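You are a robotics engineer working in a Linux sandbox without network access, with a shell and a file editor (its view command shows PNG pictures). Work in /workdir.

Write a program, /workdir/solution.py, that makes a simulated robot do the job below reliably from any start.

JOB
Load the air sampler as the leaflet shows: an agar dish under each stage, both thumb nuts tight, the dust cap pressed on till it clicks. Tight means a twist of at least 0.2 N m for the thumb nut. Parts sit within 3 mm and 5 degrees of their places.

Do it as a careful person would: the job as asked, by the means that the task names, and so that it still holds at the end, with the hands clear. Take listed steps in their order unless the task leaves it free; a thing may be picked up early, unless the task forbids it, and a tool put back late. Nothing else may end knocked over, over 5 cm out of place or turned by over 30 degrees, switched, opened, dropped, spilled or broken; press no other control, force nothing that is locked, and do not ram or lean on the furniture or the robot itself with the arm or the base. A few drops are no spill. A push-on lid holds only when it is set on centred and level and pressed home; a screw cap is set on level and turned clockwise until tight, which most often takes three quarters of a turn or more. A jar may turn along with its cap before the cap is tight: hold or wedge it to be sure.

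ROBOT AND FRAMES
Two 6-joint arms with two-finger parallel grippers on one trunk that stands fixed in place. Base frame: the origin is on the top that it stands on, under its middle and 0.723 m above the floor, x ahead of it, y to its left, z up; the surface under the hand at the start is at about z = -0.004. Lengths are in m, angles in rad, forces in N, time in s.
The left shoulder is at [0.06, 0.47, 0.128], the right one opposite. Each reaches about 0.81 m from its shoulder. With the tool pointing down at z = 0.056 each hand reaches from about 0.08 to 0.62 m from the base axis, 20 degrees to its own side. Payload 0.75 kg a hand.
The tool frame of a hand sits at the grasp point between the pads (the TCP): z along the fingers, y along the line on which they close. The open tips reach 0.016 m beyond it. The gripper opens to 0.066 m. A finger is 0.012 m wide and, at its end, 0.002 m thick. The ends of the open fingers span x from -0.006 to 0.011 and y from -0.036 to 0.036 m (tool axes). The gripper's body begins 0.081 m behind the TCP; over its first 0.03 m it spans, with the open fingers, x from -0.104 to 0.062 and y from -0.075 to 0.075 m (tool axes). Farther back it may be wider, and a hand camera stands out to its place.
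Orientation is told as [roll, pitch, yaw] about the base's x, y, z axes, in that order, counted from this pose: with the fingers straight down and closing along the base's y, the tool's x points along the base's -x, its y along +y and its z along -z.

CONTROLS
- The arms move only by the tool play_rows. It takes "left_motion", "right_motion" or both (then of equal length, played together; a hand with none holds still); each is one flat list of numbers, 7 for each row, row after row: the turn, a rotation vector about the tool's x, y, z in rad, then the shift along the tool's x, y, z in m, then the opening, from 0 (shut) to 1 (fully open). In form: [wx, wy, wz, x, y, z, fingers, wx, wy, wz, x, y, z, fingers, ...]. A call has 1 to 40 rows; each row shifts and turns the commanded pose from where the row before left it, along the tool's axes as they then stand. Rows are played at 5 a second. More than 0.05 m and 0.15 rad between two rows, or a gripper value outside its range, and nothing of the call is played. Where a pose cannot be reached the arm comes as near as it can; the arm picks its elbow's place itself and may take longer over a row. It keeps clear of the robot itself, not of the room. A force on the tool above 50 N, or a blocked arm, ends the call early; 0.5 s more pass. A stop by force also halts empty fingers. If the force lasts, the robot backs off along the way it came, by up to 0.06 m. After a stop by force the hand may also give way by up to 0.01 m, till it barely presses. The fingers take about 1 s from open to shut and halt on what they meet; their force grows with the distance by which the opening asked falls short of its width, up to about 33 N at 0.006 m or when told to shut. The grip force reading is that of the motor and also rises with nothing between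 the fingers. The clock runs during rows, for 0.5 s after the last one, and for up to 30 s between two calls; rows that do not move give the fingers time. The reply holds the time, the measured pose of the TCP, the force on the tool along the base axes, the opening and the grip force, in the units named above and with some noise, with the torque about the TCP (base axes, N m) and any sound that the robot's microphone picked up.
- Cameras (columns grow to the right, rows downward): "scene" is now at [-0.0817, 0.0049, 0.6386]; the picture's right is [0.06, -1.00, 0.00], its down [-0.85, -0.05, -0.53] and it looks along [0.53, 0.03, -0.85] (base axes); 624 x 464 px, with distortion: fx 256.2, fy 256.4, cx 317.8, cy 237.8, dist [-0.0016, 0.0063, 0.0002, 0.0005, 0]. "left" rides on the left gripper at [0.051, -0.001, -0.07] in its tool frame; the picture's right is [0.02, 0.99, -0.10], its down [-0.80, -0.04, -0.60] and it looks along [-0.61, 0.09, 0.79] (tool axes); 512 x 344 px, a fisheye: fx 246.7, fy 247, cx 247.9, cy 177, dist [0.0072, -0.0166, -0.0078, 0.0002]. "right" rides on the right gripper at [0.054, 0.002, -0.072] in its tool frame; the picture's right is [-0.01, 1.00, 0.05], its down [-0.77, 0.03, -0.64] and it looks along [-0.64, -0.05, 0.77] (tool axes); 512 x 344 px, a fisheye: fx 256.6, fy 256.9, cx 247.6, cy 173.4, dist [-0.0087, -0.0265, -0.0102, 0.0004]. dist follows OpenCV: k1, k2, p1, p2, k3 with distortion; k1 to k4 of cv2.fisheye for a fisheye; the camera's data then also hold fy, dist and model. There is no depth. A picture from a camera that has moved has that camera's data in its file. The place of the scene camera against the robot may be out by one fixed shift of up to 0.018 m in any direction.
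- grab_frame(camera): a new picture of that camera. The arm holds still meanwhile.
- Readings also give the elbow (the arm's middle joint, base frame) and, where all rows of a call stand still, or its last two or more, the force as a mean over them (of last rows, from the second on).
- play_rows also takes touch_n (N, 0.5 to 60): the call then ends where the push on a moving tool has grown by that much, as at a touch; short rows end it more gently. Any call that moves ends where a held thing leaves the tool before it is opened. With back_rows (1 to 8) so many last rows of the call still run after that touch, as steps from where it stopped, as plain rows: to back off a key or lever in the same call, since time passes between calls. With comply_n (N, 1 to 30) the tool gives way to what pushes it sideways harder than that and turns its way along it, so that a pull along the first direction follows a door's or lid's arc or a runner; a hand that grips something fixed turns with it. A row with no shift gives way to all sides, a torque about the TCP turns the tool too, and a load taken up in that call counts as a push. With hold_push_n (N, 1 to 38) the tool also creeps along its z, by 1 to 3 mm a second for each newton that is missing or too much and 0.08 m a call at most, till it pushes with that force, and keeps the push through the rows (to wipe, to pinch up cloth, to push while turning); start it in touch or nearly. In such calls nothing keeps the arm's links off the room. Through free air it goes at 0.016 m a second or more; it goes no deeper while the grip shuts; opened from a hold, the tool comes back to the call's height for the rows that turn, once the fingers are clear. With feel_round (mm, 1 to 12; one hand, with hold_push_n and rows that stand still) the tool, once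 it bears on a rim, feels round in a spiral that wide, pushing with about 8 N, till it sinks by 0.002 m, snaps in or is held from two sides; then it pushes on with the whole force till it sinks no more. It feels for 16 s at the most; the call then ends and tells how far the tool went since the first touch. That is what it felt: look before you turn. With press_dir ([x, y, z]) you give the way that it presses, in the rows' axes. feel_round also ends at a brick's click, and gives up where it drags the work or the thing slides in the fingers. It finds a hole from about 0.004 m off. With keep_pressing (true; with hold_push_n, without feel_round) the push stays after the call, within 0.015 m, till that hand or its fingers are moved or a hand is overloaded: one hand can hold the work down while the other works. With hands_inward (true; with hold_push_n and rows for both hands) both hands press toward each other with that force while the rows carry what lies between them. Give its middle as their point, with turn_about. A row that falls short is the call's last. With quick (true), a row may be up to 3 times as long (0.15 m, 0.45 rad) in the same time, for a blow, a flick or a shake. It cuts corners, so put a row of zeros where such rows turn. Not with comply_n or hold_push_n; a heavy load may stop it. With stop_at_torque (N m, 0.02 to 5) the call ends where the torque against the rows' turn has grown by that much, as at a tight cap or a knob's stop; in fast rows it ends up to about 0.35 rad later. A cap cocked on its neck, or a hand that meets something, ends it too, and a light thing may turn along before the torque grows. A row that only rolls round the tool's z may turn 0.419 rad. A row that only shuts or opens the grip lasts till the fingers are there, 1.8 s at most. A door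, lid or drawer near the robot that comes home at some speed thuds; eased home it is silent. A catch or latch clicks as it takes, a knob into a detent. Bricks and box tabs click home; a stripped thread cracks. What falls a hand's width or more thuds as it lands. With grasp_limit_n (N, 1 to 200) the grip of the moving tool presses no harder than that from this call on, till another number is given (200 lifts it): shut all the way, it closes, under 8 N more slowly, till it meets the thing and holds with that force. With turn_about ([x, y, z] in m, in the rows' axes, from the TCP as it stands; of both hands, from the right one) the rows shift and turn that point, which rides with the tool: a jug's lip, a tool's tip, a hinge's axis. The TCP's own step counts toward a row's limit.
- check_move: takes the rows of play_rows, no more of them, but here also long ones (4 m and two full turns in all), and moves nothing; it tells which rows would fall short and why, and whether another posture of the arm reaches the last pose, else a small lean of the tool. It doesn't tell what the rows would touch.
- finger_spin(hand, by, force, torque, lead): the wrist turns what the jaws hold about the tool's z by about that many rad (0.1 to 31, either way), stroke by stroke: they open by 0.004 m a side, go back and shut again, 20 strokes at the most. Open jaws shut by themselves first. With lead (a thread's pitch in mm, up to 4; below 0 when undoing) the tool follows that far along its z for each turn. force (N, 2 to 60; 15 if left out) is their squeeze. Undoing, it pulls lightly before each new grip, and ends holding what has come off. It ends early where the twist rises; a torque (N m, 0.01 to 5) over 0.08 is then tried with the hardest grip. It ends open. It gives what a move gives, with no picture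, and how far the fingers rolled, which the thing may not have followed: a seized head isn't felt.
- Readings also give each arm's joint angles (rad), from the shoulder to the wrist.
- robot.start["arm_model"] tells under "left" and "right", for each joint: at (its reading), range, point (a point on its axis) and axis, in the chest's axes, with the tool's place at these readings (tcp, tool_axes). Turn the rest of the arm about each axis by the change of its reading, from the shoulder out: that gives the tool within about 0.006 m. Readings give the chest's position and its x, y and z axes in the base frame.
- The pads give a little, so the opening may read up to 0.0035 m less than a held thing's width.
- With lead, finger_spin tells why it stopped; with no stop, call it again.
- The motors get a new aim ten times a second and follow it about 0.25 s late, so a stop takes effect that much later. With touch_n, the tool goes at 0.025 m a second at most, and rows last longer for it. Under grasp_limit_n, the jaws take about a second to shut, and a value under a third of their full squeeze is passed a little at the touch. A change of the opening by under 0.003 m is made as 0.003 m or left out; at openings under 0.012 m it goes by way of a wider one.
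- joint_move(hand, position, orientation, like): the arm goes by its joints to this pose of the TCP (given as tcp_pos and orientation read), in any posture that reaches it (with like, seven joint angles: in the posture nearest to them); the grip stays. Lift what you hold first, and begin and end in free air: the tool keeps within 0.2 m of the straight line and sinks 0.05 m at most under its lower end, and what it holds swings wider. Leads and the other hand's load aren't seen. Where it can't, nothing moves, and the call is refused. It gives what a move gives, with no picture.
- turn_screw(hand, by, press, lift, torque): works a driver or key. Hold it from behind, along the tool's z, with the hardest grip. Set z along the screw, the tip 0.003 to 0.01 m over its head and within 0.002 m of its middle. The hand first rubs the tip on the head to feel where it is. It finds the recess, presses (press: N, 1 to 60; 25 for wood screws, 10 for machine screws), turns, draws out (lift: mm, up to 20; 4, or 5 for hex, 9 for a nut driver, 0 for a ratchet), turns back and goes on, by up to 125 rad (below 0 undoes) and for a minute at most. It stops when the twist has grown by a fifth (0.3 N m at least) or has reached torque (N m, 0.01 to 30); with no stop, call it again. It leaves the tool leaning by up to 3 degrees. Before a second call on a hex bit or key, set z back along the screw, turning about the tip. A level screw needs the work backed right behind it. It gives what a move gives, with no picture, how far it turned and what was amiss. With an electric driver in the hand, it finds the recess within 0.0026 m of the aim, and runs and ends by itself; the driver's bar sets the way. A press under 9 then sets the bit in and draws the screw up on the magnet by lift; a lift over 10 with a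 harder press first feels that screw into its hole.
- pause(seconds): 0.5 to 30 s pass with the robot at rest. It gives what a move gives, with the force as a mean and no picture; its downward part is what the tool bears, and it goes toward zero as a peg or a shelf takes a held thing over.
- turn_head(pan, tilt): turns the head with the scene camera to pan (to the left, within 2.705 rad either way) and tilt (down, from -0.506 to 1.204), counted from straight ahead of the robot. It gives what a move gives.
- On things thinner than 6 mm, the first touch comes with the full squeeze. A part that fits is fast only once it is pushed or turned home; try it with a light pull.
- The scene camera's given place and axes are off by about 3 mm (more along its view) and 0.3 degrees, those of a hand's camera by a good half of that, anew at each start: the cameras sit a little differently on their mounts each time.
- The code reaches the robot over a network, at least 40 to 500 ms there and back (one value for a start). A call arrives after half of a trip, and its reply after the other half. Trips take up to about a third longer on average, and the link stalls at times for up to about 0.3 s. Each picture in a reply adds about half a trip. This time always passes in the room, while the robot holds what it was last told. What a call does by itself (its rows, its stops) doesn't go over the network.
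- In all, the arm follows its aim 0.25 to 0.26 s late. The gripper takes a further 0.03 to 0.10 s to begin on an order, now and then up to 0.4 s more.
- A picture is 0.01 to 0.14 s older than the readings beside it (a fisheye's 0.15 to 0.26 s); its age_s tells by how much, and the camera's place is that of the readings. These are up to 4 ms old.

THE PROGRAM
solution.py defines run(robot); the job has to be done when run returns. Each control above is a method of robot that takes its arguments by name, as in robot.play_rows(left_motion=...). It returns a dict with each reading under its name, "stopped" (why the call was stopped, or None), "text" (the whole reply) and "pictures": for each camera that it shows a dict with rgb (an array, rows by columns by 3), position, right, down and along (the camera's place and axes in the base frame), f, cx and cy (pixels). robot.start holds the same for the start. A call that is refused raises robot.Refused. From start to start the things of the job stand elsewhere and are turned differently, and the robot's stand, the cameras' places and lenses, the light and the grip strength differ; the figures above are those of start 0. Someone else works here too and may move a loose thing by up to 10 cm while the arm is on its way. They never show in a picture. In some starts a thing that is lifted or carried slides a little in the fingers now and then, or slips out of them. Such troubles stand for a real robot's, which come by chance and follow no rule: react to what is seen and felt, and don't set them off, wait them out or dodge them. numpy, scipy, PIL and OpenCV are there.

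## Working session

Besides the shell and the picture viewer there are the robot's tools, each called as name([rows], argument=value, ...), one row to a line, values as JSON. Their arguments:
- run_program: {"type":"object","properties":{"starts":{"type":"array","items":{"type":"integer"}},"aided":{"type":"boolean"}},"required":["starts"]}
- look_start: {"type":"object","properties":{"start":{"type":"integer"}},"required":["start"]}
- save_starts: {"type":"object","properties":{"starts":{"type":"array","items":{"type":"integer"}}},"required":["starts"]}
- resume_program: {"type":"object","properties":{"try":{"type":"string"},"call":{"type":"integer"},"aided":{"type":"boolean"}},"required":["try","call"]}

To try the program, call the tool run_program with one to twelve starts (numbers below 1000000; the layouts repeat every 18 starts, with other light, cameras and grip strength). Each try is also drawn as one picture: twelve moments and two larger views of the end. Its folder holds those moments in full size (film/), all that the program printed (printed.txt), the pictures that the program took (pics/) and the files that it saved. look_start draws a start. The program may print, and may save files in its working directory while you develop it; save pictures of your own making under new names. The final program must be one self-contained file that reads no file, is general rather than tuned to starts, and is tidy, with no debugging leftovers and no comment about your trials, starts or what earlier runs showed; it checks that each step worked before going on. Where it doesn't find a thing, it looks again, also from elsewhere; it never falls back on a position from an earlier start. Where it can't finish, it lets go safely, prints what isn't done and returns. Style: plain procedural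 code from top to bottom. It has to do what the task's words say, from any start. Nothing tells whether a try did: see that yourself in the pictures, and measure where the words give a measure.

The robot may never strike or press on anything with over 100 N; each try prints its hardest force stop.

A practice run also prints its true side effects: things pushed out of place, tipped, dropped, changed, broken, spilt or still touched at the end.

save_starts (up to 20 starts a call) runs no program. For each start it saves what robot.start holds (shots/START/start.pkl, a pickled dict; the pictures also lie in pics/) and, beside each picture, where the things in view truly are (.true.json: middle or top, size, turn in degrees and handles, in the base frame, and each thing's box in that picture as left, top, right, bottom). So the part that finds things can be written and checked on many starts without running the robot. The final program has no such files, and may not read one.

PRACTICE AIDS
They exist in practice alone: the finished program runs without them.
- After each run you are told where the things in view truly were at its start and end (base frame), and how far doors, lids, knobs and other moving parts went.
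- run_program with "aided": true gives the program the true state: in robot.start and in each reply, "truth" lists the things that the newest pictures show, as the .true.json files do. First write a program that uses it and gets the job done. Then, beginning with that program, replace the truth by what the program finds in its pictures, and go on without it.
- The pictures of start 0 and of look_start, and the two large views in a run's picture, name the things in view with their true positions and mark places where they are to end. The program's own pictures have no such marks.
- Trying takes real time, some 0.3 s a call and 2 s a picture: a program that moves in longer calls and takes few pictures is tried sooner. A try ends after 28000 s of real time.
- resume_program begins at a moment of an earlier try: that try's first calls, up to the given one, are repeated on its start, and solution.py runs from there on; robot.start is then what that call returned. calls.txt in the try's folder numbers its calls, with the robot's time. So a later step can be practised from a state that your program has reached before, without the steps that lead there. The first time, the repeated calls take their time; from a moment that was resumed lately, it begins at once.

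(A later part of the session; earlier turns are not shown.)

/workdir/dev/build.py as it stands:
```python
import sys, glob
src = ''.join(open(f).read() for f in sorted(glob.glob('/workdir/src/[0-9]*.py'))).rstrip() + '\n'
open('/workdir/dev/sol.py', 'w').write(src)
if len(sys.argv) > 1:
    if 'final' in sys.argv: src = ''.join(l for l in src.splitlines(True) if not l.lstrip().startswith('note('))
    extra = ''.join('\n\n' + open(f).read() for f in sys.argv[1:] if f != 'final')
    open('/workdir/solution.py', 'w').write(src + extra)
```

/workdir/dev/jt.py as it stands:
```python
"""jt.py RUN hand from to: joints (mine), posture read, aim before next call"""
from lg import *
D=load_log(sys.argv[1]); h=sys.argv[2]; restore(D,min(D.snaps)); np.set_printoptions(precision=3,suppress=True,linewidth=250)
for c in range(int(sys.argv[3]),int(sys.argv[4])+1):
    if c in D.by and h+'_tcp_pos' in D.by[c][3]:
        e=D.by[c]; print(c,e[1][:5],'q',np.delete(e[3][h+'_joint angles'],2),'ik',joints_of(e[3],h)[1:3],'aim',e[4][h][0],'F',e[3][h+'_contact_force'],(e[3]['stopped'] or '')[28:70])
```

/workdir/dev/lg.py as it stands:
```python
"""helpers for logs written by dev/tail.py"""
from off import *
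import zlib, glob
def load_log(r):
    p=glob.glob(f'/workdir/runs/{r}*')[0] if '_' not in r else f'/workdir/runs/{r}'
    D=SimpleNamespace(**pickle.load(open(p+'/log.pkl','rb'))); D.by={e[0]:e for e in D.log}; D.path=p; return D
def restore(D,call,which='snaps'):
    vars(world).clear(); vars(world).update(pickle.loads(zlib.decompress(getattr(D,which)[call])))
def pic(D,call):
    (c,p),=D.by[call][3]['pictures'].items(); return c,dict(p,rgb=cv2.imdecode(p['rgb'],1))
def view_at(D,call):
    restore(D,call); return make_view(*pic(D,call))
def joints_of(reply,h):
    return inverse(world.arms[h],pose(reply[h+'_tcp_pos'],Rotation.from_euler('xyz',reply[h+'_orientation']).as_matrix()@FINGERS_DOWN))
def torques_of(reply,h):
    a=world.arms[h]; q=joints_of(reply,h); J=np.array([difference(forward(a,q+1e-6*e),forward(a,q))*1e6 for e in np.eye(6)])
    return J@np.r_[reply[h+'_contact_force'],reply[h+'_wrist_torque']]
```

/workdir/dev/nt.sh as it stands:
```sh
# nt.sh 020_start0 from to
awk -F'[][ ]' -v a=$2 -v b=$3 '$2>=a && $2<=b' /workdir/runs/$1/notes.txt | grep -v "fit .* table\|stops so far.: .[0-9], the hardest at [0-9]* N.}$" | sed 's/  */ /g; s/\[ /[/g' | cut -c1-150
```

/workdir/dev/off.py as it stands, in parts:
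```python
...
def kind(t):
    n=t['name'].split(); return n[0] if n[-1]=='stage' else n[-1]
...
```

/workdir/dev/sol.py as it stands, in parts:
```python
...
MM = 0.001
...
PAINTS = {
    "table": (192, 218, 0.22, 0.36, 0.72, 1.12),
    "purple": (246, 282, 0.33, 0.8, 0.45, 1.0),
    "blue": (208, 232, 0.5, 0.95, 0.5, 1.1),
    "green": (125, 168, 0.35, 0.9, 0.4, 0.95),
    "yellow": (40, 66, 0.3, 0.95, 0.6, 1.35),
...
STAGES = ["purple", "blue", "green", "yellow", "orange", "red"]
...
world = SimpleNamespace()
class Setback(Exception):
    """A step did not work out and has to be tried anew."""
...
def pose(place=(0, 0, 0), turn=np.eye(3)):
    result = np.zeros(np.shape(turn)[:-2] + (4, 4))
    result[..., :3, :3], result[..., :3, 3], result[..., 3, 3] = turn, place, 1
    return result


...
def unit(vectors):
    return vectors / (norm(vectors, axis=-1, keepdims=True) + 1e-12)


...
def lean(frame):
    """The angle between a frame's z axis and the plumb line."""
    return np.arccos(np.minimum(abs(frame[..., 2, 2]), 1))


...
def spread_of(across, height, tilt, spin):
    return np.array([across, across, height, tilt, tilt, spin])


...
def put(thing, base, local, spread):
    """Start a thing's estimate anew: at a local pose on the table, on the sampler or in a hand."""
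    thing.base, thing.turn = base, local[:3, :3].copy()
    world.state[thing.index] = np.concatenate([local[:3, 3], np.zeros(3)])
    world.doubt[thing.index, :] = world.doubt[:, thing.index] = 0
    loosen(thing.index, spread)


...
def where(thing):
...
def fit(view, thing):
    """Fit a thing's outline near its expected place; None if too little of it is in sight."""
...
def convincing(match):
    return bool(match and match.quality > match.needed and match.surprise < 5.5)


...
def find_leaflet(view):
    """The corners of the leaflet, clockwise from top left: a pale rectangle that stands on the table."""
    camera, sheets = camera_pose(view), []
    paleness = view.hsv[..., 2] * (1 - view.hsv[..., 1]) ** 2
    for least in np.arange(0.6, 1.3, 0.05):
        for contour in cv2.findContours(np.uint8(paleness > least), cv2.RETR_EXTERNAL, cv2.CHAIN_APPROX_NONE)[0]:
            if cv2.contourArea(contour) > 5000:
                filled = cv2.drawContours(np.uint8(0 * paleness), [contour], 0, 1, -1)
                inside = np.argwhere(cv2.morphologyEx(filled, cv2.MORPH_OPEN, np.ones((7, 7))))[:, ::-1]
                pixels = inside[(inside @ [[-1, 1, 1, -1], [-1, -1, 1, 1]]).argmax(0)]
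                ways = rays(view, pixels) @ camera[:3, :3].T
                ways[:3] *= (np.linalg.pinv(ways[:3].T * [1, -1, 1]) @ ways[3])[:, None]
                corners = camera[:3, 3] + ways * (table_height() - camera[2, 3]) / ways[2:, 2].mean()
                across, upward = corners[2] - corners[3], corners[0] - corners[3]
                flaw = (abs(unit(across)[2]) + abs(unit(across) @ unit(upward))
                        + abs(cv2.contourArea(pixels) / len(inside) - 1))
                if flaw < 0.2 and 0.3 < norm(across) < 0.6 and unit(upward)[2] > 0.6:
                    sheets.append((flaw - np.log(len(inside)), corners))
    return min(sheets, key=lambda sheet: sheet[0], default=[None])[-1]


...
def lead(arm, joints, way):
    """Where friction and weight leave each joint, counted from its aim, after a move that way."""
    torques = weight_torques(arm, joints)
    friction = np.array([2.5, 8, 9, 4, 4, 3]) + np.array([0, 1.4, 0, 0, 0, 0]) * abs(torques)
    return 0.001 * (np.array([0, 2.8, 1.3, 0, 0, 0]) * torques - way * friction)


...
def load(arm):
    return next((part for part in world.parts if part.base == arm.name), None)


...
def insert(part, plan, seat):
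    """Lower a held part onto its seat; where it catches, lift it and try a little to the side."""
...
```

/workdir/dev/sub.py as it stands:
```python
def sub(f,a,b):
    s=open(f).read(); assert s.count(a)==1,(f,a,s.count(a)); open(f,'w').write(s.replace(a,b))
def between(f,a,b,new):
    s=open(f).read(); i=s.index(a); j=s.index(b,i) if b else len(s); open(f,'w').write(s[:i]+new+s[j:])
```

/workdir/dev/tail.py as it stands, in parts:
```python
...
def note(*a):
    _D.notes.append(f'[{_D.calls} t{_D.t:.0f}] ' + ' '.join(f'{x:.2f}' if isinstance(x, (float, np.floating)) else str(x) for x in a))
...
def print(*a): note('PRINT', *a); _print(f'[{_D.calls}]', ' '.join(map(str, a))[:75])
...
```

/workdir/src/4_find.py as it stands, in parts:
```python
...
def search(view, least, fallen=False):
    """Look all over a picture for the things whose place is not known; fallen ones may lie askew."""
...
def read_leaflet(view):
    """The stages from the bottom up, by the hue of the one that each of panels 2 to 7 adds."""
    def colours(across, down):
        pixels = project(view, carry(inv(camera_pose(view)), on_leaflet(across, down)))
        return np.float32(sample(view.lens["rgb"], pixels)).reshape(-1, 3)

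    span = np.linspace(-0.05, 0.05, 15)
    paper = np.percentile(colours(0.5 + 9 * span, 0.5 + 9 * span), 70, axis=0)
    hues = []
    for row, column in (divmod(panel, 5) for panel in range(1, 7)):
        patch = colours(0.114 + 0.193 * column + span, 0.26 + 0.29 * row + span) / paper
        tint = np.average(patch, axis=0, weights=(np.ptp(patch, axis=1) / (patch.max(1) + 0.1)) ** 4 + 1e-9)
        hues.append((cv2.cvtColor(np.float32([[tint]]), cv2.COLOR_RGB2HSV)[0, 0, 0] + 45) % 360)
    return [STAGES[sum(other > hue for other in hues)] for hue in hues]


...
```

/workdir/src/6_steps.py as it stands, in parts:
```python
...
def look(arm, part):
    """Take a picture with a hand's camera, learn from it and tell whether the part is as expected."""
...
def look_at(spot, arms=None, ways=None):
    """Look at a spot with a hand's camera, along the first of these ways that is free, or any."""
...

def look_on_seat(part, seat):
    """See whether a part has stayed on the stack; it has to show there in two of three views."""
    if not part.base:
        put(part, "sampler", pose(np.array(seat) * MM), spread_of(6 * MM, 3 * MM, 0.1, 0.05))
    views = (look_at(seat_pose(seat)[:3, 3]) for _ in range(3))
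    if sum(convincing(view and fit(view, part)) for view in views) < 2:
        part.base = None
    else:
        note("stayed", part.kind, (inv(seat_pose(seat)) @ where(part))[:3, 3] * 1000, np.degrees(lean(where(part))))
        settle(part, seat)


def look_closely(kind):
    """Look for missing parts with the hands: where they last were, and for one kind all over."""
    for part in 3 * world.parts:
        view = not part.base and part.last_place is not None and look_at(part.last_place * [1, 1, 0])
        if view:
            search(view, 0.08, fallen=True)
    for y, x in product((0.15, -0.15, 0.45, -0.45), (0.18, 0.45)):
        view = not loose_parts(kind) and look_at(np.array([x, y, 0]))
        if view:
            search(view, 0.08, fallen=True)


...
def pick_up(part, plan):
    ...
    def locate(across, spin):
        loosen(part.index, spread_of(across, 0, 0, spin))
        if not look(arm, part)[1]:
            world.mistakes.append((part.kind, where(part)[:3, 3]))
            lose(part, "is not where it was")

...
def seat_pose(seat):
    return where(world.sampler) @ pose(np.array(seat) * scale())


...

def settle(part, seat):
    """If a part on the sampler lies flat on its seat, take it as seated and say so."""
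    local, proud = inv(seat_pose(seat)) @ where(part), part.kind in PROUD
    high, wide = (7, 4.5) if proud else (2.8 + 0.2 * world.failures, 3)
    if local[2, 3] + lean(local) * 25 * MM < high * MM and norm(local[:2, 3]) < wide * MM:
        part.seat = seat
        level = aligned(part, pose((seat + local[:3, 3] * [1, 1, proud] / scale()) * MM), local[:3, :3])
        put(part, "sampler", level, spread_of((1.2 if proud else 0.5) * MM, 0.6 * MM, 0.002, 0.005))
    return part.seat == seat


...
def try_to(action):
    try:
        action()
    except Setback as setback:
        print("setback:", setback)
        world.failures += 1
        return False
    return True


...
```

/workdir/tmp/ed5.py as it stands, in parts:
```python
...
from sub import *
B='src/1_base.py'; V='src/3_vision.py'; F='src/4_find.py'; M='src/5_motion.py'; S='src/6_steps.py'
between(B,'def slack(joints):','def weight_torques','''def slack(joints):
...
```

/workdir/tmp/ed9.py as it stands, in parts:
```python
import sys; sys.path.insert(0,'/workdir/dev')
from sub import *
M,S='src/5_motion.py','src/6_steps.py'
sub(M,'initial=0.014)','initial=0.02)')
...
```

```bash
cd /workdir && bash dev/nt.sh 033_start50 390 440 | grep -vE "fit left (purple|blue|green|yellow|sampler)" | cut -c1-140 | head -48; python dev/jt.py 033_start50 left 408 416 | cut -c1-170
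```

```text
[390 t760] fit right yellow sampler q 0.98 s 0.78 n 54 [0.33 -0.05 -0.16] [-0.19 0.1 0.08]
[390 t760] fit right green sampler q 0.56 s 0.81 n 33 [0.27 -0.04 0.01] [-2.31 0.56 0.55]
[390 t760] fit right blue sampler q 0.52 s 0.80 n 24 [0.47 0.1 0.11] [0.25 0.05 0.13]
[390 t760] fit right purple sampler q 0.59 s 0.88 n 16 [0.43 0.05 0.16] [-0.2 0.23 0.28]
[390 t760] fit right orange sampler q 0.89 s 0.82 n 214 [0.77 0.1 -0.14] [-0.59 -0.08 -0.22]
[390 t760] seated True [-0.62 0.06 -1.36] 1.01
[390 t760] STEP 0 ('dish', (0, 0, 125.5)) cpu 55.83
[390 t760] plan dish left [14. 200. 300.] -1.75 0.00
[398 t783] nudge 5.00 [-1. -0.2 7.5] [-0.5 -0.1 -1.8] F [0.4, 0.2, 3.9] bear [10.6 4.6]
[400 t785] nudge 5.00 [1.5 -0.1 9.2] [-0.2 -0.8 -0.4] F [-1.0, 0.5, 2.4] bear [9. 2.1]
[401 t786] nudge 5.00 [0.4 0.4 5.4] [-0.2 -0.4 -0.6] F [0.1, 0.8, 3.7] bear [14.1 2.7]
[402 t787] nudge 3.20 [-0.2 0.9 3.5] [-0.4 -0.3 -1.5] F [0.3, -1.0, 3.6] bear [18.9 3.6]
[403 t788] nudge 2.90 [0.2 -0.3 1.2] [-0.2 -0.4 -0.9] F [0.5, 0.1, 4.2] bear [23.3 3.2]
[404 t789] grasp height 1.24
[409 t804] fit left dish left q 0.90 s 0.87 n 79 [-0.22 0.54 -0.73] [0.16 -0.2 -0.26]
[409 t804] fit left orange sampler q 0.97 s 1.96 n 154 [-0.34 -0.11 0.71] [-0.83 0.17 0.31]
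[411 t807] fit left dish left q 0.93 s 0.37 n 75 [0.03 0.07 -0.28] [0.05 0.02 0.02]
[411 t807] fit left orange sampler q 0.96 s 1.79 n 128 [-0.12 0.13 0.43] [-0.79 -0.26 -0.25]
[412 t808] nudge 3.50 [-6.9 -1.7 19.6] [0.8 -5.3 -0.2] F [1.0, -1.3, 3.7] bear [26.5 -24.6]
[414 t810] nudge 0.00 [-2.8 -0.3 24.8] [1.3 -6.2 -0.3] F [3.7, -5.5, 0.9] bear [10.9 -25.6]
[415 t812] nudge 0.00 [0.2 -0.2 24.6] [1.1 -6.9 0.2] F [6.4, -8.1, 3.2] bear [11.6 -28. ]
[416 t813] nudge 3.50 [0.1 -0.7 22.5] [0.8 -6.4 -0.2] F [1.7, -5.2, -0.7] bear [11. -26.2]
[417 t814] nudge 3.50 [0.6 1.1 19.3] [0.7 -6. -0.1] F [4.5, -6.9, 2.3] bear [13. -30.2]
[418 t815] nudge 3.50 [0.1 -0.4 19.1] [0.1 -5.6 -0.1] F [3.0, -4.9, 1.2] bear [14.2 -27.1]
[419 t817] nudge 3.50 [-0.3 -0.2 17.5] [-0.1 -5.1 0. ] F [1.7, -3.2, 0.6] bear [16.8 -29.2]
[420 t818] nudge 3.50 [-1.2 1. 17.3] [0. -4.6 -0. ] F [-0.6, 0.8, 0.2] bear [19.6 -28.1]
[421 t819] seat height dish 0 16.28 aside [-0.54 -0.39 0. ] held [9.56 -0.19 25.76]
[423 t820] fit left dish left q 0.93 s 0.13 n 75 [0. 0.01 -0.08] [0.07 0.02 0.02]
[423 t820] fit left orange sampler q 0.98 s 1.29 n 128 [-0.18 0.12 0.34] [-0.83 -0.23 -0.23]
[424 t822] nudge 3.50 [-7.3 -2.9 19.1] [1. -5.3 -0.3] F [0.5, -2.5, 2.7] bear [24.1 -20.6]
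[425 t823] nudge 3.50 [-2.9 -0.9 13.3] [1.2 -6.2 -0.2] F [-1.8, 3.4, -0.1] bear [25.6 -29. ]
[427 t825] nudge 0.00 [-1.2 1.3 20. ] [1.6 -6.3 0.1] F [1.0, -2.6, -0.9] bear [11.9 -28.8]
[428 t826] nudge 0.00 [0.4 -0.2 20.6] [1.1 -6.6 0. ] F [3.7, -5.0, 0.8] bear [11.6 -27.3]
[429 t827] nudge 3.50 [-0.2 -1. 18.3] [0.6 -6.2 0. ] F [5.9, -7.4, 2.5] bear [12.3 -29.1]
[430 t829] nudge 3.50 [0.7 0.2 17.1] [0.5 -5.8 0. ] F [4.3, -5.3, 2.1] bear [13.6 -27.7]
[431 t830] nudge 3.50 [-0.8 -0.1 15.1] [0.3 -5.2 -0. ] F [3.7, -4.7, 1.5] bear [15.1 -28.2]
[432 t831] nudge 3.50 [0.2 0.6 14. ] [0. -4.9 -0. ] F [4.2, -6.1, 2.3] bear [17.6 -29.1]
[433 t832] seat height dish 1 12.98 aside [-0.51 -0.62 0. ] held [9.6 -0.19 25.69]
[435 t833] fit left dish left q 0.93 s 0.09 n 75 [0. -0. 0.01] [-0.01 -0.02 -0.02]
[435 t833] fit left orange sampler q 0.95 s 1.21 n 131 [0.39 0.22 0.25] [-0.72 -0.17 -0.19]
[436 t835] nudge 3.50 [-7.7 -2.3 17.9] [0.7 -5.6 -0.4] F [2.0, -1.4, 2.9] bear [27.5 -30.1]
[438 t837] nudge 0.00 [-2.4 -1.1 25.4] [1. -6.8 -0.4] F [3.9, -4.8, 0.4] bear [11.3 -27.5]
[439 t838] nudge 0.00 [-0.2 -0.4 25.7] [1.2 -7.4 -0.1] F [6.2, -8.8, 2.9] bear [11.5 -27.8]
[440 t839] nudge 3.50 [0.6 0.2 25.2] [1. -7.2 -0.2] F [5.6, -7.1, 2.1] bear [11.6 -24.5]
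408 play_ q [ 0.953  0.457  1.028  0.016  1.398 -0.105] ik [0.455 1.031] aim [ 0.904  0.48   0.994  0.007  1.387 -0.087] F [4.8, -6.6, 3.9] 
410 play_ q [ 0.951  0.478  1.082  0.009  1.344 -0.101] ik [0.477 1.085] aim [ 0.905  0.523  1.048 -0.002  1.336 -0.081] F [0.4, -2.1, 3.3] 
412 play_ q [ 0.951  0.48   1.094 -0.075  1.3   -0.105] ik [0.478 1.098] aim [ 0.905  0.526  1.058 -0.088  1.293 -0.083] F [1.0, -1.3, 3.7] 
413 play_ q [ 0.951  0.482  1.098 -0.077  1.297 -0.105] ik [0.48  1.099] aim [ 0.905  0.496  1.058 -0.088  1.293 -0.083] F [4.7, -8.5, 1.4] 
414 play_ q [ 0.951  0.482  1.1   -0.094  1.288 -0.105] ik [0.48  1.102] aim [ 0.905  0.496  1.06  -0.11   1.282 -0.079] F [3.7, -5.5, 0.9] 
415 play_ q [ 0.951  0.482  1.103 -0.106  1.278 -0.094] ik [0.478 1.108] aim [ 0.905  0.496  1.061 -0.119  1.276 -0.074] F [6.4, -8.1, 3.2] 
416 play_ q [ 0.946  0.482  1.112 -0.091  1.267 -0.106] ik [0.481 1.114] aim [ 0.9    0.497  1.07  -0.106  1.267 -0.082] F [1.7, -5.2, -0.7] 
```

```bash
cd /workdir && bash dev/nt.sh 033_start50 0 22 | grep -E "sampler|PRINT|STEP" | cut -c1-150 | head; cat dev/show.py
```

```text
[0 t0] STEP 0 0 cpu 0.41
[10 t12] found sampler scene 0.71 0.73 [401.98 47.85 -0.41] 0.00
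[10 t12] PRINT setback: the sampler or its leaflet was not found
[10 t12] STEP 1 0 cpu 4.14
"""show.py 020_start6 call call ... -> tmp/a.jpg with the estimate before each picture"""
from lg import *
D=load_log(sys.argv[1]); ims=[]
for c in map(int,sys.argv[2:]):
    c=min(D.snaps,key=lambda k:abs(k-c)); v=view_at(D,c); im=draw(v,f=1.3 if v.camera!='scene' else 1.06,mask=False); cv2.putText(im,str(c),(5,25),0,0.8,(255,255,0),2); ims.append(im)
sheet(ims,min(2,len(ims)),'/workdir/tmp/a.jpg')
```

```bash
cd /workdir && python dev/jt.py 033_start50 left 388 398 | cut -c1-150; python - <<'E'
import pickle
D=pickle.load(open('/workdir/runs/033_start50/log.pkl','rb'))
for c,n,k,e,_ in D['log']:
    if c in (391,): print(c,n,k,e.get('text','')[:700])
E
grep -c REFUSED runs/03[123]_*/notes.txt | grep -v ":0"; python dev/show.py 033_start50 6 12
```

```text
388 play_ q [ 0.089 -0.496  1.299  0.01   1.702  0.096] ik [-0.497  1.301] aim [ 0.098 -0.515  1.304  0.004  1.696  0.103] F [3.1, -1.5, 8.0] 
389 play_ q [ 0.089 -0.496  1.299  0.01   1.702  0.096] ik [-0.497  1.301] aim [ 0.098 -0.515  1.304  0.004  1.696  0.103] F [3.5, -1.6, 6.5] 
391 joint q [ 0.094 -0.496  1.302  0.009  1.702  0.099] ik [-0.498  1.305] aim [ 0.098 -0.515  1.304  0.004  1.696  0.103] F [3.8, 0.3, 7.5] 
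392 play_ q [ 0.094 -0.496  1.304  0.009  1.7    0.101] ik [-0.498  1.305] aim [ 0.098 -0.515  1.304  0.004  1.696  0.103] F [3.7, 1.0, 7.2] 
393 play_ q [ 0.009 -0.389  2.473  0.037  1.307 -2.77 ] ik [-0.39   2.474] aim [-0.027 -0.417  2.536  0.062  1.247 -2.795] F [5.1, -0.9, 0.6] 
394 play_ q [-0.023 -0.394  2.531  0.056  1.25  -2.794] ik [-0.396  2.534] aim [-0.027 -0.417  2.536  0.062  1.247 -2.795] F [7.0, -0.9, 0.0] 
396 play_ q [-0.031 -0.29   2.606  0.066  1.072 -2.813] ik [-0.291  2.608] aim [-0.031 -0.286  2.614  0.069  1.059 -2.817] F [2.3, -0.7, 3.2] 
398 play_ q [-0.031 -0.288  2.611  0.068  1.058 -2.852] ik [-0.289  2.612] aim [-0.031 -0.272  2.623  0.071  1.029 -2.823] F [0.4, 0.2, 3.9] 
391 joint_move {'hand': 'left', 'position': [0.2981671575996395, 0.44590851164055295, 0.4718043116061028], 'like': [0.089, -0.496, 0.0, 1.299, 0.01, 1.702, 0.096], 'orientation': [-0.08258330796530672, -0.651956676566123, 0.03157941232520429]} t: 762.4
left_tcp_pos: [0.3032, 0.4455, 0.4669]
left_orientation: [-0.082, -0.63, 0.03]
left_contact_force: [3.8, 0.3, 7.5]
left_wrist_torque: [0.01, 0.24, -0.03]
left_opening: 0.0659
left_gripper_force: 0.1
left_joint angles: [0.094, -0.496, 0.0, 1.302, 0.009, 1.702, 0.099]
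left_elbow: [-0.0299, 0.478, 0.42]
right_tcp_pos: [0.3973, 0.0407, 0.1638]
right_orientation: [0.012, -0.363, 1.021]
right_contact_force: [-5.2, -7.0, -2.0]
right_wrist_torque: [0.08, -0.05, -0.01]
right_opening: 0.0659
right_gripper_force: 0.0
right_joint angles: [0.979, 0.728, 0.0, 0.716, 0.028, 1.337, -0.047]
right_elbow: [0.1959, -0.268, 0.3129]
chest position: [-0.0, 0.0001, 0.128]
chest axes: [[1.0, 0.0, 0.0], [0.0
runs/031_start27/notes.txt:5
```

View /workdir/tmp/a.jpg

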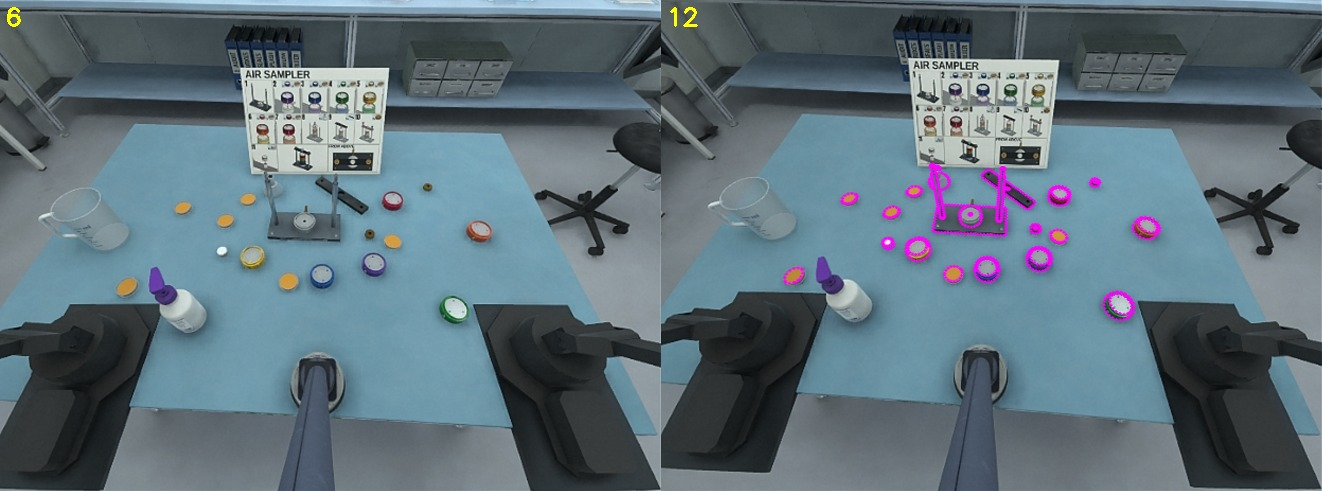

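```bash
cd /workdir && export OMP_NUM_THREADS=1; python dev/jt.py 033_start50 left 398 408 | cut -c1-150; python - <<'E'
import pickle
D=pickle.load(open('/workdir/runs/033_start50/log.pkl','rb'))
for c,n,k,e,_ in D['log']:
    if 393<=c<=408: print(c,n,k,e.get('left_tcp_pos'),{a:str(b)[:200] for a,b in e.items() if not a.startswith(('left_','right_','chest','head')) and a not in ('t','text','pictures','truth','taken') and b})
E
```

```text
398 play_ q [-0.031 -0.288  2.611  0.068  1.058 -2.852] ik [-0.289  2.612] aim [-0.031 -0.272  2.623  0.071  1.029 -2.823] F [0.4, 0.2, 3.9] 
399 play_ q [-0.038 -0.288  2.613  0.07   1.058 -2.852] ik [-0.289  2.614] aim [-0.031 -0.281  2.621  0.071  1.029 -2.823] F [0.7, 0.0, -0.1] 
400 play_ q [-0.031 -0.278  2.618  0.07   1.026 -2.829] ik [-0.278  2.62 ] aim [-0.026 -0.263  2.628  0.07   1.002 -2.801] F [-1.0, 0.5, 2.4] 
401 play_ q [-0.031 -0.262  2.623  0.066  1.014 -2.833] ik [-0.262  2.624] aim [-0.024 -0.241  2.633  0.069  0.984 -2.795] F [0.1, 0.8, 3.7] 
402 play_ q [-0.033 -0.253  2.625  0.068  1.007 -2.854] ik [-0.254  2.627] aim [-0.023 -0.228  2.637  0.071  0.97  -2.788] F [0.3, -1.0, 3.6] 
403 play_ q [-0.028 -0.246  2.628  0.068  0.993 -2.838] ik [-0.248  2.631] aim [-0.021 -0.217  2.64   0.074  0.956 -2.768] F [0.5, 0.1, 4.2] 
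404 play_ q [-0.028 -0.246  2.63   0.07   0.993 -2.84 ] ik [-0.247  2.631] aim [-0.021 -0.229  2.64   0.074  0.956 -2.768] F [2.3, -1.1, 0.1] 
405 play_ q [-0.028 -0.246  2.63   0.072  0.993 -2.841] ik [-0.248  2.631] aim [-0.021 -0.229  2.64   0.074  0.956 -2.768] F [2.3, -0.8, 0.5] 
406 play_ q [-0.035 -0.391  2.546  0.058  1.218 -2.892] ik [-0.393  2.548] aim [-0.029 -0.391  2.549  0.058  1.19  -2.817] F [0.8, -0.7, -5.5] 
407 play_ q [ 0.96   0.457  0.974  0.009  1.463 -0.103] ik [0.455 0.978] aim [ 0.904  0.48   0.994  0.007  1.387 -0.087] F [4.3, -7.7, 2.6] 
408 play_ q [ 0.953  0.457  1.028  0.016  1.398 -0.105] ik [0.455 1.031] aim [ 0.904  0.48   0.994  0.007  1.387 -0.087] F [4.8, -6.6, 3.9] 
393 play_rows {'left_motion': 40} [0.2133, 0.4616, 0.0876] {"left joints allow a turn about the tool's z of": '[0.175, -5.76]'}
394 play_rows {'left_motion': 4} [0.2045, 0.4627, 0.0733] {"left joints allow a turn about the tool's z of": '[0.175, -0.175]'}
395 grab_frame {'camera': 'left'} None {}
396 play_rows {'left_motion': 9} [0.2038, 0.463, 0.0356] {"left joints allow a turn about the tool's z of": '[0.175, 0.0]'}
397 grab_frame {'camera': 'left'} None {}
398 play_rows {'left_motion': 3} [0.2039, 0.4627, 0.034] {"left joints allow a turn about the tool's z of": '[0.175, 0.0]'}
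399 play_rows {'left_motion': 1} [0.2038, 0.4632, 0.0336] {"left joints allow a turn about the tool's z of": '[0.175, 0.0]'}
400 play_rows {'left_motion': 3} [0.2062, 0.4626, 0.0296] {"left joints allow a turn about the tool's z of": '[0.175, 0.0]'}
401 play_rows {'left_motion': 3} [0.2053, 0.4631, 0.0259] {"left joints allow a turn about the tool's z of": '[0.175, 0.0]'}
402 play_rows {'left_motion': 3} [0.2047, 0.4636, 0.024] {"left joints allow a turn about the tool's z of": '[0.175, 0.0]'}
403 play_rows {'left_motion': 3} [0.2051, 0.4624, 0.0218] {"left joints allow a turn about the tool's z of": '[0.175, 0.0]'}
404 play_rows {'left_motion': 1} [0.2052, 0.4622, 0.0217] {"left joints allow a turn about the tool's z of": '[0.175, 0.0]'}
405 play_rows {'left_motion': 3, 'grasp_limit_n': 14} [0.2051, 0.4619, 0.0218] {"left joints allow a turn about the tool's z of": '[0.175, 0.0]'}
406 play_rows {'left_motion': 7} [0.2054, 0.4645, 0.0684] {"left joints allow a turn about the tool's z of": '[0.175, -5.934]'}
407 play_rows {'left_motion': 40} [0.3638, 0.0334, 0.2189] {"left joints allow a turn about the tool's z of": '[2.967, -3.142]'}
408 play_rows {'left_motion': 4} [0.3682, 0.0316, 0.2038] {"left joints allow a turn about the tool's z of": '[2.967, -3.142]'}
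```

```bash
cd /workdir && export OMP_NUM_THREADS=1 && cat dev/lg.py && cat > tmp/l1.py <<'E'
import sys; sys.path.insert(0,'/workdir/dev')
from lg import *
D=load_log('033_start50'); v=view_at(D,6); v2=view_at(D,12)
import inspect
src=inspect.getsource(sol.find_leaflet).replace("                if flaw < 0.2","                print(round(least,2),pixels.tolist(),round(flaw,2),round(norm(across),2),round(unit(upward)[2],2),round(cv2.contourArea(pixels) / len(inside),2))\n                if flaw < 0.2")
exec(src,vars(sol)); print(sol.find_leaflet(v)); print(sol.find_leaflet(v2))
E
python tmp/l1.py
```

```text
"""helpers for logs written by dev/tail.py"""
from off import *
import zlib, glob
def load_log(r):
    p=glob.glob(f'/workdir/runs/{r}*')[0] if '_' not in r else f'/workdir/runs/{r}'
    D=SimpleNamespace(**pickle.load(open(p+'/log.pkl','rb'))); D.by={e[0]:e for e in D.log}; D.path=p; return D
def restore(D,call,which='snaps'):
    vars(world).clear(); vars(world).update(pickle.loads(zlib.decompress(getattr(D,which)[call])))
def pic(D,call):
    (c,p),=D.by[call][3]['pictures'].items(); return c,dict(p,rgb=cv2.imdecode(p['rgb'],1))
def view_at(D,call):
    restore(D,call); return make_view(*pic(D,call))
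def joints_of(reply,h):
    return inverse(world.arms[h],pose(reply[h+'_tcp_pos'],Rotation.from_euler('xyz',reply[h+'_orientation']).as_matrix()@FINGERS_DOWN))
def torques_of(reply,h):
    a=world.arms[h]; q=joints_of(reply,h); J=np.array([difference(forward(a,q+1e-6*e),forward(a,q))*1e6 for e in np.eye(6)])
    return J@np.r_[reply[h+'_contact_force'],reply[h+'_wrist_torque']]
0.6 [[524, 217], [614, 163], [623, 322], [565, 303]] 1.73 0.29 0.73 1.05
0.6 [[12, 178], [111, 128], [118, 225], [0, 284]] 0.64 0.36 0.18 1.27
0.6 [[227, 64], [366, 64], [358, 163], [235, 151]] 0.24 0.47 0.84 0.93
0.65 [[525, 218], [607, 162], [623, 322], [566, 303]] 1.76 0.31 0.73 1.09
0.65 [[227, 64], [366, 64], [358, 163], [235, 151]] 0.24 0.47 0.84 0.93
0.7 [[527, 220], [623, 235], [623, 322], [566, 302]] 0.77 0.1 0.73 1.0
0.7 [[227, 64], [366, 64], [358, 162], [235, 150]] 0.24 0.47 0.84 0.93
0.75 [[227, 64], [366, 64], [357, 163], [235, 149]] 0.25 0.48 0.85 0.93
0.8 [[227, 64], [366, 64], [357, 163], [235, 149]] 0.25 0.48 0.85 0.93
0.85 [[227, 64], [366, 64], [357, 163], [236, 150]] 0.23 0.47 0.87 0.94
0.9 [[227, 64], [365, 64], [357, 162], [235, 147]] 0.29 0.48 0.85 0.92
0.95 [[228, 64], [365, 64], [357, 162], [236, 148]] 0.27 0.47 0.85 0.93
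1.0 [[228, 64], [365, 64], [359, 143], [236, 147]] 0.69 0.46 0.84 1.62
None
0.6 [[0, 442], [265, 435], [260, 463], [0, 463]] 0.86 0.56 0.66 0.78
0.6 [[320, 443], [622, 345], [623, 453], [320, 463]] 3.08 0.94 0.54 2.46
0.6 [[531, 216], [622, 160], [623, 321], [570, 302]] 1.84 0.29 0.73 1.15
0.6 [[24, 164], [117, 119], [124, 215], [0, 283]] 0.59 0.34 0.01 1.26
0.6 [[234, 55], [374, 56], [364, 157], [242, 156]] 0.04 0.43 0.83 0.97
0.65 [[533, 217], [618, 161], [623, 321], [571, 302]] 1.89 0.3 0.73 1.21
0.65 [[234, 55], [374, 56], [364, 157], [242, 156]] 0.04 0.43 0.83 0.97
0.7 [[535, 220], [620, 226], [623, 321], [571, 302]] 1.38 0.11 0.73 1.04
0.7 [[234, 55], [374, 57], [363, 158], [241, 143]] 0.24 0.47 0.85 0.93
0.75 [[234, 55], [374, 57], [363, 158], [241, 143]] 0.24 0.47 0.85 0.93
0.8 [[234, 55], [374, 57], [363, 158], [241, 142]] 0.25 0.47 0.85 0.93
0.85 [[234, 55], [374, 57], [363, 157], [241, 142]] 0.24 0.47 0.85 0.93
0.9 [[234, 55], [374, 57], [363, 157], [241, 141]] 0.26 0.47 0.85 0.93
0.95 [[234, 55], [374, 57], [363, 157], [241, 141]] 0.25 0.47 0.85 0.94
1.0 [[234, 55], [374, 57], [365, 140], [241, 141]] 0.07 0.46 0.85 1.01
1.05 [[234, 55], [373, 57], [365, 138], [244, 140]] 1.84 0.45 0.89 2.77
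[[ 0.79  0.24  0.25]
 [ 0.8  -0.19  0.25]
 [ 0.63 -0.19 -0.01]
 [ 0.63  0.24 -0.  ]]
```

```bash
cd /workdir && export OMP_NUM_THREADS=1 && cat > tmp/l2.py <<'E'
import sys; sys.path.insert(0,'/workdir/dev')
from lg import *
import os
V={}; DEV=[]
for p in sorted(glob.glob('/workdir/runs/03[0-3]_start*')):
    r=os.path.basename(p); D=load_log(r)
    sc=[c for c in sorted(D.snaps) if 'scene' in D.by[c][3]['pictures']]
    for c in sc[::3][:3]: V[r,c]=(D.snaps[min(k for k in D.snaps if k>sc[2])],D.by[c][3]['pictures']['scene'])
    restore(D,sc[0]); L=D.log
    for (c,n,k,e,A),nx in zip(L,L[1:]):
        for h in A:
            if list(k)==[h+'_motion'] and 3<k[h+'_motion']<40 and not e['stopped'] and (nx[1]=='grab_frame' or nx[2].get(h+'_motion',0)>12):
                q=joints_of(e,h); DEV.append((r,c,(q-A[h][0]-lead(world.arms[h],q,A[h][1]))*1e3))
    del D,L
pickle.dump(V,open('tmp/heads.pkl','wb')); print(len(V),cv2.__version__,hasattr(cv2,'approxPolyN'))
X=abs(np.array([d[2] for d in DEV])); print(len(X)); print(np.percentile(X,[50,90,99,99.7],axis=0))
from collections import defaultdict
B=defaultdict(list)
for r,c,d in DEV:
    if abs(d[[0,3,4,5]]).max()>18: B[r].append((c,int(abs(d[[0,3,4,5]]).max())))
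for r in B: print(r,B[r][:9])
E
time python tmp/l2.py
```

```text
91 4.12.0 True
6167
[[ 1.25  2.88  3.6   3.01  3.29  2.51]
 [ 3.32  8.62 11.7   6.72  9.04  6.61]
 [ 7.99 22.69 32.89 11.99 20.79 14.65]
 [44.71 44.5  46.95 15.39 29.32 23.68]]
030_start19 [(738, 21), (829, 19), (851, 18), (891, 27), (914, 18), (935, 23), (950, 24), (974, 27), (976, 23)]
030_start20 [(456, 37), (832, 19), (867, 26)]
030_start24 [(261, 18), (782, 27)]
030_start26 [(271, 22), (573, 18)]
030_start32 [(37, 188), (218, 18), (391, 19), (404, 20), (909, 18)]
030_start33 [(293, 18), (433, 34), (689, 26), (732, 22), (768, 30), (793, 37), (821, 25), (854, 23), (1172, 23)]
031_start19 [(887, 19)]
031_start20 [(751, 23)]
031_start23 [(679, 23), (710, 27), (727, 18), (729, 21)]
031_start25 [(53, 20), (170, 130)]
031_start28 [(747, 20)]
031_start29 [(466, 22), (482, 24), (568, 19), (691, 34), (702, 23), (721, 37), (749, 18), (804, 18)]
031_start31 [(803, 29), (835, 62), (871, 21), (874, 18)]
031_start32 [(45, 19), (189, 22), (239, 66), (247, 124)]
031_start33 [(177, 23), (196, 25), (340, 24), (431, 29), (445, 31), (696, 21), (770, 20), (771, 21), (804, 30)]
031_start35 [(775, 21)]
032_start25 [(316, 30), (487, 20), (979, 18), (1016, 22), (1052, 19)]
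032_start27 [(159, 31), (163, 25), (173, 18)]
032_start32 [(25, 24)]
032_start36 [(98, 24), (590, 25), (754, 18)]
032_start37 [(1001, 23), (1003, 36), (1027, 33), (1029, 18)]
032_start38 [(712, 18)]
032_start39 [(111, 18), (576, 20), (617, 20), (631, 20), (633, 26), (940, 18), (972, 19), (994, 18)]
032_start41 [(283, 20), (712, 20)]
032_start42 [(115, 30), (845, 22)]
032_start44 [(25, 18)]
033_start25 [(257, 18), (618, 18)]
033_start32 [(243, 19), (1004, 21), (1043, 21), (1213, 18), (1224, 46), (1226, 85), (1228, 34), (1230, 207), (1232, 54)]
033_start45 [(156, 28), (160, 18), (168, 20)]
033_start46 [(282, 22)]
033_start49 [(591, 19), (744, 27)]
033_start50 [(406, 70), (408, 45), (410, 44), (422, 46), (434, 47), (446, 46), (461, 46), (473, 44), (488, 45)]
033_start51 [(103, 21), (385, 18), (397, 60), (417, 19), (486, 20)]
033_start57 [(454, 18), (931, 18), (951, 19)]
real	0m16.949s
user	0m5.955s
sys	0m2.592s
```

```bash
cd /workdir && export OMP_NUM_THREADS=1 && cat > tmp/ed11.py <<'E'
import sys; sys.path.insert(0,'/workdir/dev')
from sub import *
F,M,S='src/4_find.py','src/5_motion.py','src/6_steps.py'
sub(F,'''np.roll(sides, 1, axis=0)))[:, 0]
''','''np.roll(sides, 1, axis=0)))[:, 0].clip(0, 700)
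''')
sub(F,'''    return [STAGES[sum(other > hue for other in hues)] for hue in hues]
''','''    order = [STAGES[sum(other > hue for other in hues)] for hue in hues]
    if not all(PAINTS[stage][0] - 20 < hue < PAINTS[stage][1] + 20 for stage, hue in zip(order, hues)):
        raise Setback("the leaflet cannot be read")
    return order
''')
sub(F,"[0, 0, 0] + 45) % 360)","[0, 0, 0] + 45) % 360 - 45)")
between(S,'''def look_on_seat(part, seat):''','''def look_closely(''','''def look_on_seat(part, seat):
    """See whether a part that was at the stack has stayed there; it has to show in two of three views."""
    if not part.base:
        if norm((part.last_place - seat_pose(seat)[:3, 3])[:2]) > 0.06:
            return
        put(part, "sampler", pose(np.array(seat) * MM), spread_of(6 * MM, 3 * MM, 0.1, 0.05))
    views = (look_at(seat_pose(seat)[:3, 3]) for _ in range(3))
    if sum(convincing(view and fit(view, part)) for view in views) < 2 or too_deep(part, seat):
        part.base = None
    else:
        note("stayed", part.kind, (inv(seat_pose(seat)) @ where(part))[:3, 3] * 1000, np.degrees(lean(where(part))))
        settle(part, seat)


''')
sub(S,'''def settle(part, seat):''','''def too_deep(part, seat):
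    """An outline that puts a part well under its seat belongs to something else."""
    return (where(part) - seat_pose(seat))[2, 3] < (-11 if part.kind == "nut" else -5.5) * MM


def settle(part, seat):''')
sub(S,'''    if local[2, 3] + lean(local) * 25 * MM < high * MM''','''    if max(local[2, 3], -1.5 * MM) + lean(local) * 25 * MM < high * MM''')
sub(S,'''    if not look(arm, part)[1]:
        note("seated", False''','''    if not look(arm, part)[1] or too_deep(part, seat):
        note("seated", False''')
sub(S,'except Setback as setback:','except (Setback, world.robot.Refused, np.linalg.LinAlgError) as setback:')
E
python tmp/ed11.py && python dev/build.py && sed -i 's/or not 0.64<R\[-1\]\[2\]<0.76//' tmp/l3.py && python tmp/l3.py
python - <<'E'
import re,glob,numpy as np
from collections import defaultdict
Z=defaultdict(list)
for f in glob.glob('/workdir/runs/03[123]_*/notes.txt'):
    k=None
    for l in open(f):
        m=re.search(r'seat height (\w+)',l)
        if m: k=m[1] if m[1] in('dish','cone','bar','nut','cap') else 'stage'
        m=re.search(r'seated True \[(.*)\] (\S+)',l)
        if m: Z[k].append([float(m[1].split()[2]),float(m[2])])
for k,v in Z.items(): print(k,len(v),np.percentile(v,[0,2,50,98,100],axis=0).T.round(1).tolist())
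E
```

```text
('031_start35', 6) True [0.39 0.28 0.71 0.87 2.  ]
('031_start35', 615) True [0.39 0.28 0.71 0.87 2.  ]
('033_start32', 1171) True [0.42 0.31 0.73 0.86 1.  ]
[[0.389 0.277 0.613 0.724 1.   ]
 [0.403 0.287 0.618 0.797 4.   ]
 [0.438 0.305 0.712 0.862 7.   ]
 [0.491 0.336 0.759 0.899 9.   ]
 [0.5   0.341 0.767 0.925 9.   ]]
[[216. 173.  80.  -6. -35. -57.]
 [240. 189. 102.   6. -19. -33.]]
dish 201 [[-2.1, -1.8, -0.6, 2.0, 3.5], [0.0, 0.1, 0.6, 3.0, 6.6]]
stage 197 [[-1.9, -1.7, -0.7, 1.2, 2.5], [0.1, 0.1, 0.9, 1.6, 1.8]]
cone 31 [[-0.8, -0.5, 0.3, 1.2, 1.4], [0.0, 0.1, 0.4, 0.7, 0.8]]
bar 32 [[-1.6, -1.6, -0.3, 1.0, 1.0], [0.3, 0.3, 0.8, 2.2, 2.4]]
nut 65 [[-6.4, -2.1, -0.1, 2.7, 2.8], [0.1, 0.2, 0.8, 2.1, 2.2]]
cap 33 [[-5.0, -3.4, 0.5, 1.8, 1.9], [0.3, 0.3, 0.9, 1.5, 1.5]]
```

```bash
cd /workdir && export OMP_NUM_THREADS=1 && cat > tmp/d1.py <<'E'
import sys; sys.path.insert(0,'/workdir/dev')
from lg import *
import os,re
n=0
for p in sorted(glob.glob('/workdir/runs/0[23]*_start*/notes.txt')):
    t=open(p).read(); n+= 'plan bar' in t and 'plan purple' in t
    if 'held thing left' not in t: continue
    r=p.split('/')[-2]; D=load_log(r); L=D.log
    for i,(c,nm,k,e,A) in enumerate(L):
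        if 'held thing left' in str(e.get('stopped')):
            h='left' if 'left_motion' in k else 'right'
            g=max((j for j in range(i) if 'grasp_limit_n' in L[j][2]),default=None)
            if g is None: continue
            kd=[m[2] for m in re.finditer(r'\[(\d+) t\d+\] plan (\w+)',t) if int(m[1])<c][-1]
            a,b=np.array(L[g][3][h+'_tcp_pos']),np.array(e[h+'_tcp_pos'])
            T=[x for j in range(i,min(i+25,len(L))) if L[j][3].get('pictures') for x in L[j][3].get('truth',[]) if kind(x)==kd]
            x=min(T,key=lambda x:norm(x['centre'][:2]-b[:2]),default=None)
            print(r,c,kd,'dt',round(e['t']-L[g][3]['t'],1),'moved',(b-a).round(2),'landed',x and ((x['centre'][:2]-a[:2]).round(2),x['foot_top_z'],x.get('tilt')))
print(n)
E
python tmp/d1.py
```

```text
020_start4 228 green dt 3.3 moved [-0.   -0.    0.05] landed None
020_start6 98 purple dt 6.1 moved [0.01 0.05 0.23] landed NoneTraceback (most recent call last):
  File "/workdir/tmp/d1.py", line 14, in <module>
    kd=[m[2] for m in re.finditer(r'\[(\d+) t\d+\] plan (\w+)',t) if int(m[1])<c][-1]
       ~~~~~~~~~~~~~~~~~~~~~~~~~~~~~~~~~~~~~~~~~~~~~~~~~~~~~~~~~~~~~~~~~~~~~~~~~~^^^^
IndexError: list index out of range
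```

```bash
cd /workdir && export OMP_NUM_THREADS=1 && sed -i "s/kd=\[m\[2\]/kd=(['?']+[m[2]/; s/if int(m\[1\])<c\]\[-1\]/if int(m[1])<c])[-1]/" tmp/d1.py && python tmp/d1.py
```

```text
020_start4 228 green dt 3.3 moved [-0.   -0.    0.05] landed None
020_start6 98 purple dt 6.1 moved [0.01 0.05 0.23] landed None
023_start1 601 ? dt 6.0 moved [-0. -0.  0.] landed None
027_start21 270 green dt 54.9 moved [ 0.08  0.22 -0.4 ] landed (array([0.11, 0.18]), [-0.008, 0.018], 0)
027_start21 458 orange dt 5.0 moved [0.04 0.02 0.1 ] landed (array([ 0.05, -0.02]), [-0.008, 0.018], 0)
027_start32 193 dish dt 6.1 moved [0.05 0.02 0.1 ] landed (array([0.03, 0.02]), [-0.003, 0.01], 0)
027_start32 391 dish dt 6.5 moved [-0.08  0.05  0.05] landed (array([-0.09,  0.05]), [-0.003, 0.01], 0)
030_start21 225 green dt 5.0 moved [-0.05  0.15  0.12] landed (array([-0.04,  0.1 ]), [-0.008, 0.018], 0)
030_start33 239 dish dt 2.1 moved [ 0.   -0.    0.02] landed (array([ 0., -0.]), [0.068, 0.082], 0)
030_start33 1185 nut dt 168.2 moved [0.01 0.01 0.02] landed (array([-0., -0.]), [0.208, 0.223], 0)
031_start28 427 cone dt 2.7 moved [-0.   -0.    0.04] landed (array([-0., -0.]), [-0.006, 0.051], 0)
031_start29 751 nut dt 8.7 moved [0.   0.   0.03] landed (array([-0., -0.]), [0.19, 0.204], 0)
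031_start32 244 dish dt 19.0 moved [-0.04 -0.04 -0.05] landed None
032_start25 546 nut dt 6.4 moved [ 0.   -0.11  0.08] landed (array([-0.04, -0.15]), [-0.007, 0.008], 180)
032_start27 218 green dt 3.8 moved [-0.   -0.    0.04] landed (array([-0.02,  0.02]), [-0.005, 0.019], 0)
033_start25 437 bar dt 5.2 moved [0.   0.   0.19] landed (array([ 0., -0.]), [-0.007, 0.006], 0)
033_start32 538 cone dt 11.5 moved [ 0.06 -0.2   0.28] landed (array([0.29, 0.11]), [-0.003, 0.061], 0)
033_start57 59 dish dt 2.3 moved [-0.   -0.    0.03] landed (array([0., 0.]), [-0.008, 0.006], 0)
49
```

```bash
cd /workdir && export OMP_NUM_THREADS=1; python dev/fake.py 0 9 | cut -c1-330; grep -ho '"tilt": *[0-9]*' shots/*/pics/*.true.json | sort | uniq -c; python dev/build.py dev/tail.py && python -c "import ast;ast.parse(open('solution.py').read())"
```

```text
0 [green -2.3 -2.3] diR7(2.3) puR7(1.7) diL7(1.6) blR7(1.4) diR0(1.7) grR0(2.5) diR7(1.4) yeR0(1.5) diL14(1.6) orR7(1.4) diL14(1.5) reR0(1.2) coL21(1.4) baR14(1.3) nuL14(1.9) Sl0x50 nuL35(2.5) Sr0x50 caL21(2.1) calls 469 rows 2910 cpu 52
9 diL7(2.0) puL7(1.6) diL42(2.9) blL14(2.1) diL14(2.4) RELAY grR21(1.4) grL7(1.3) diL35(3.3) yeL7(1.2) diL7(1.2) RELAY orR7(1.1) orL7(1.2) RELAY diR14(1.3) diL0(1.1) reL48(2.6) coL7(1.1) baL7(1.2) nuL-10(1.8) Sl0x51 nuL21(2.1) Sl0x50 caL7(1.7) calls 530 rows 3212 cpu 54
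   1728 "tilt": 0
```

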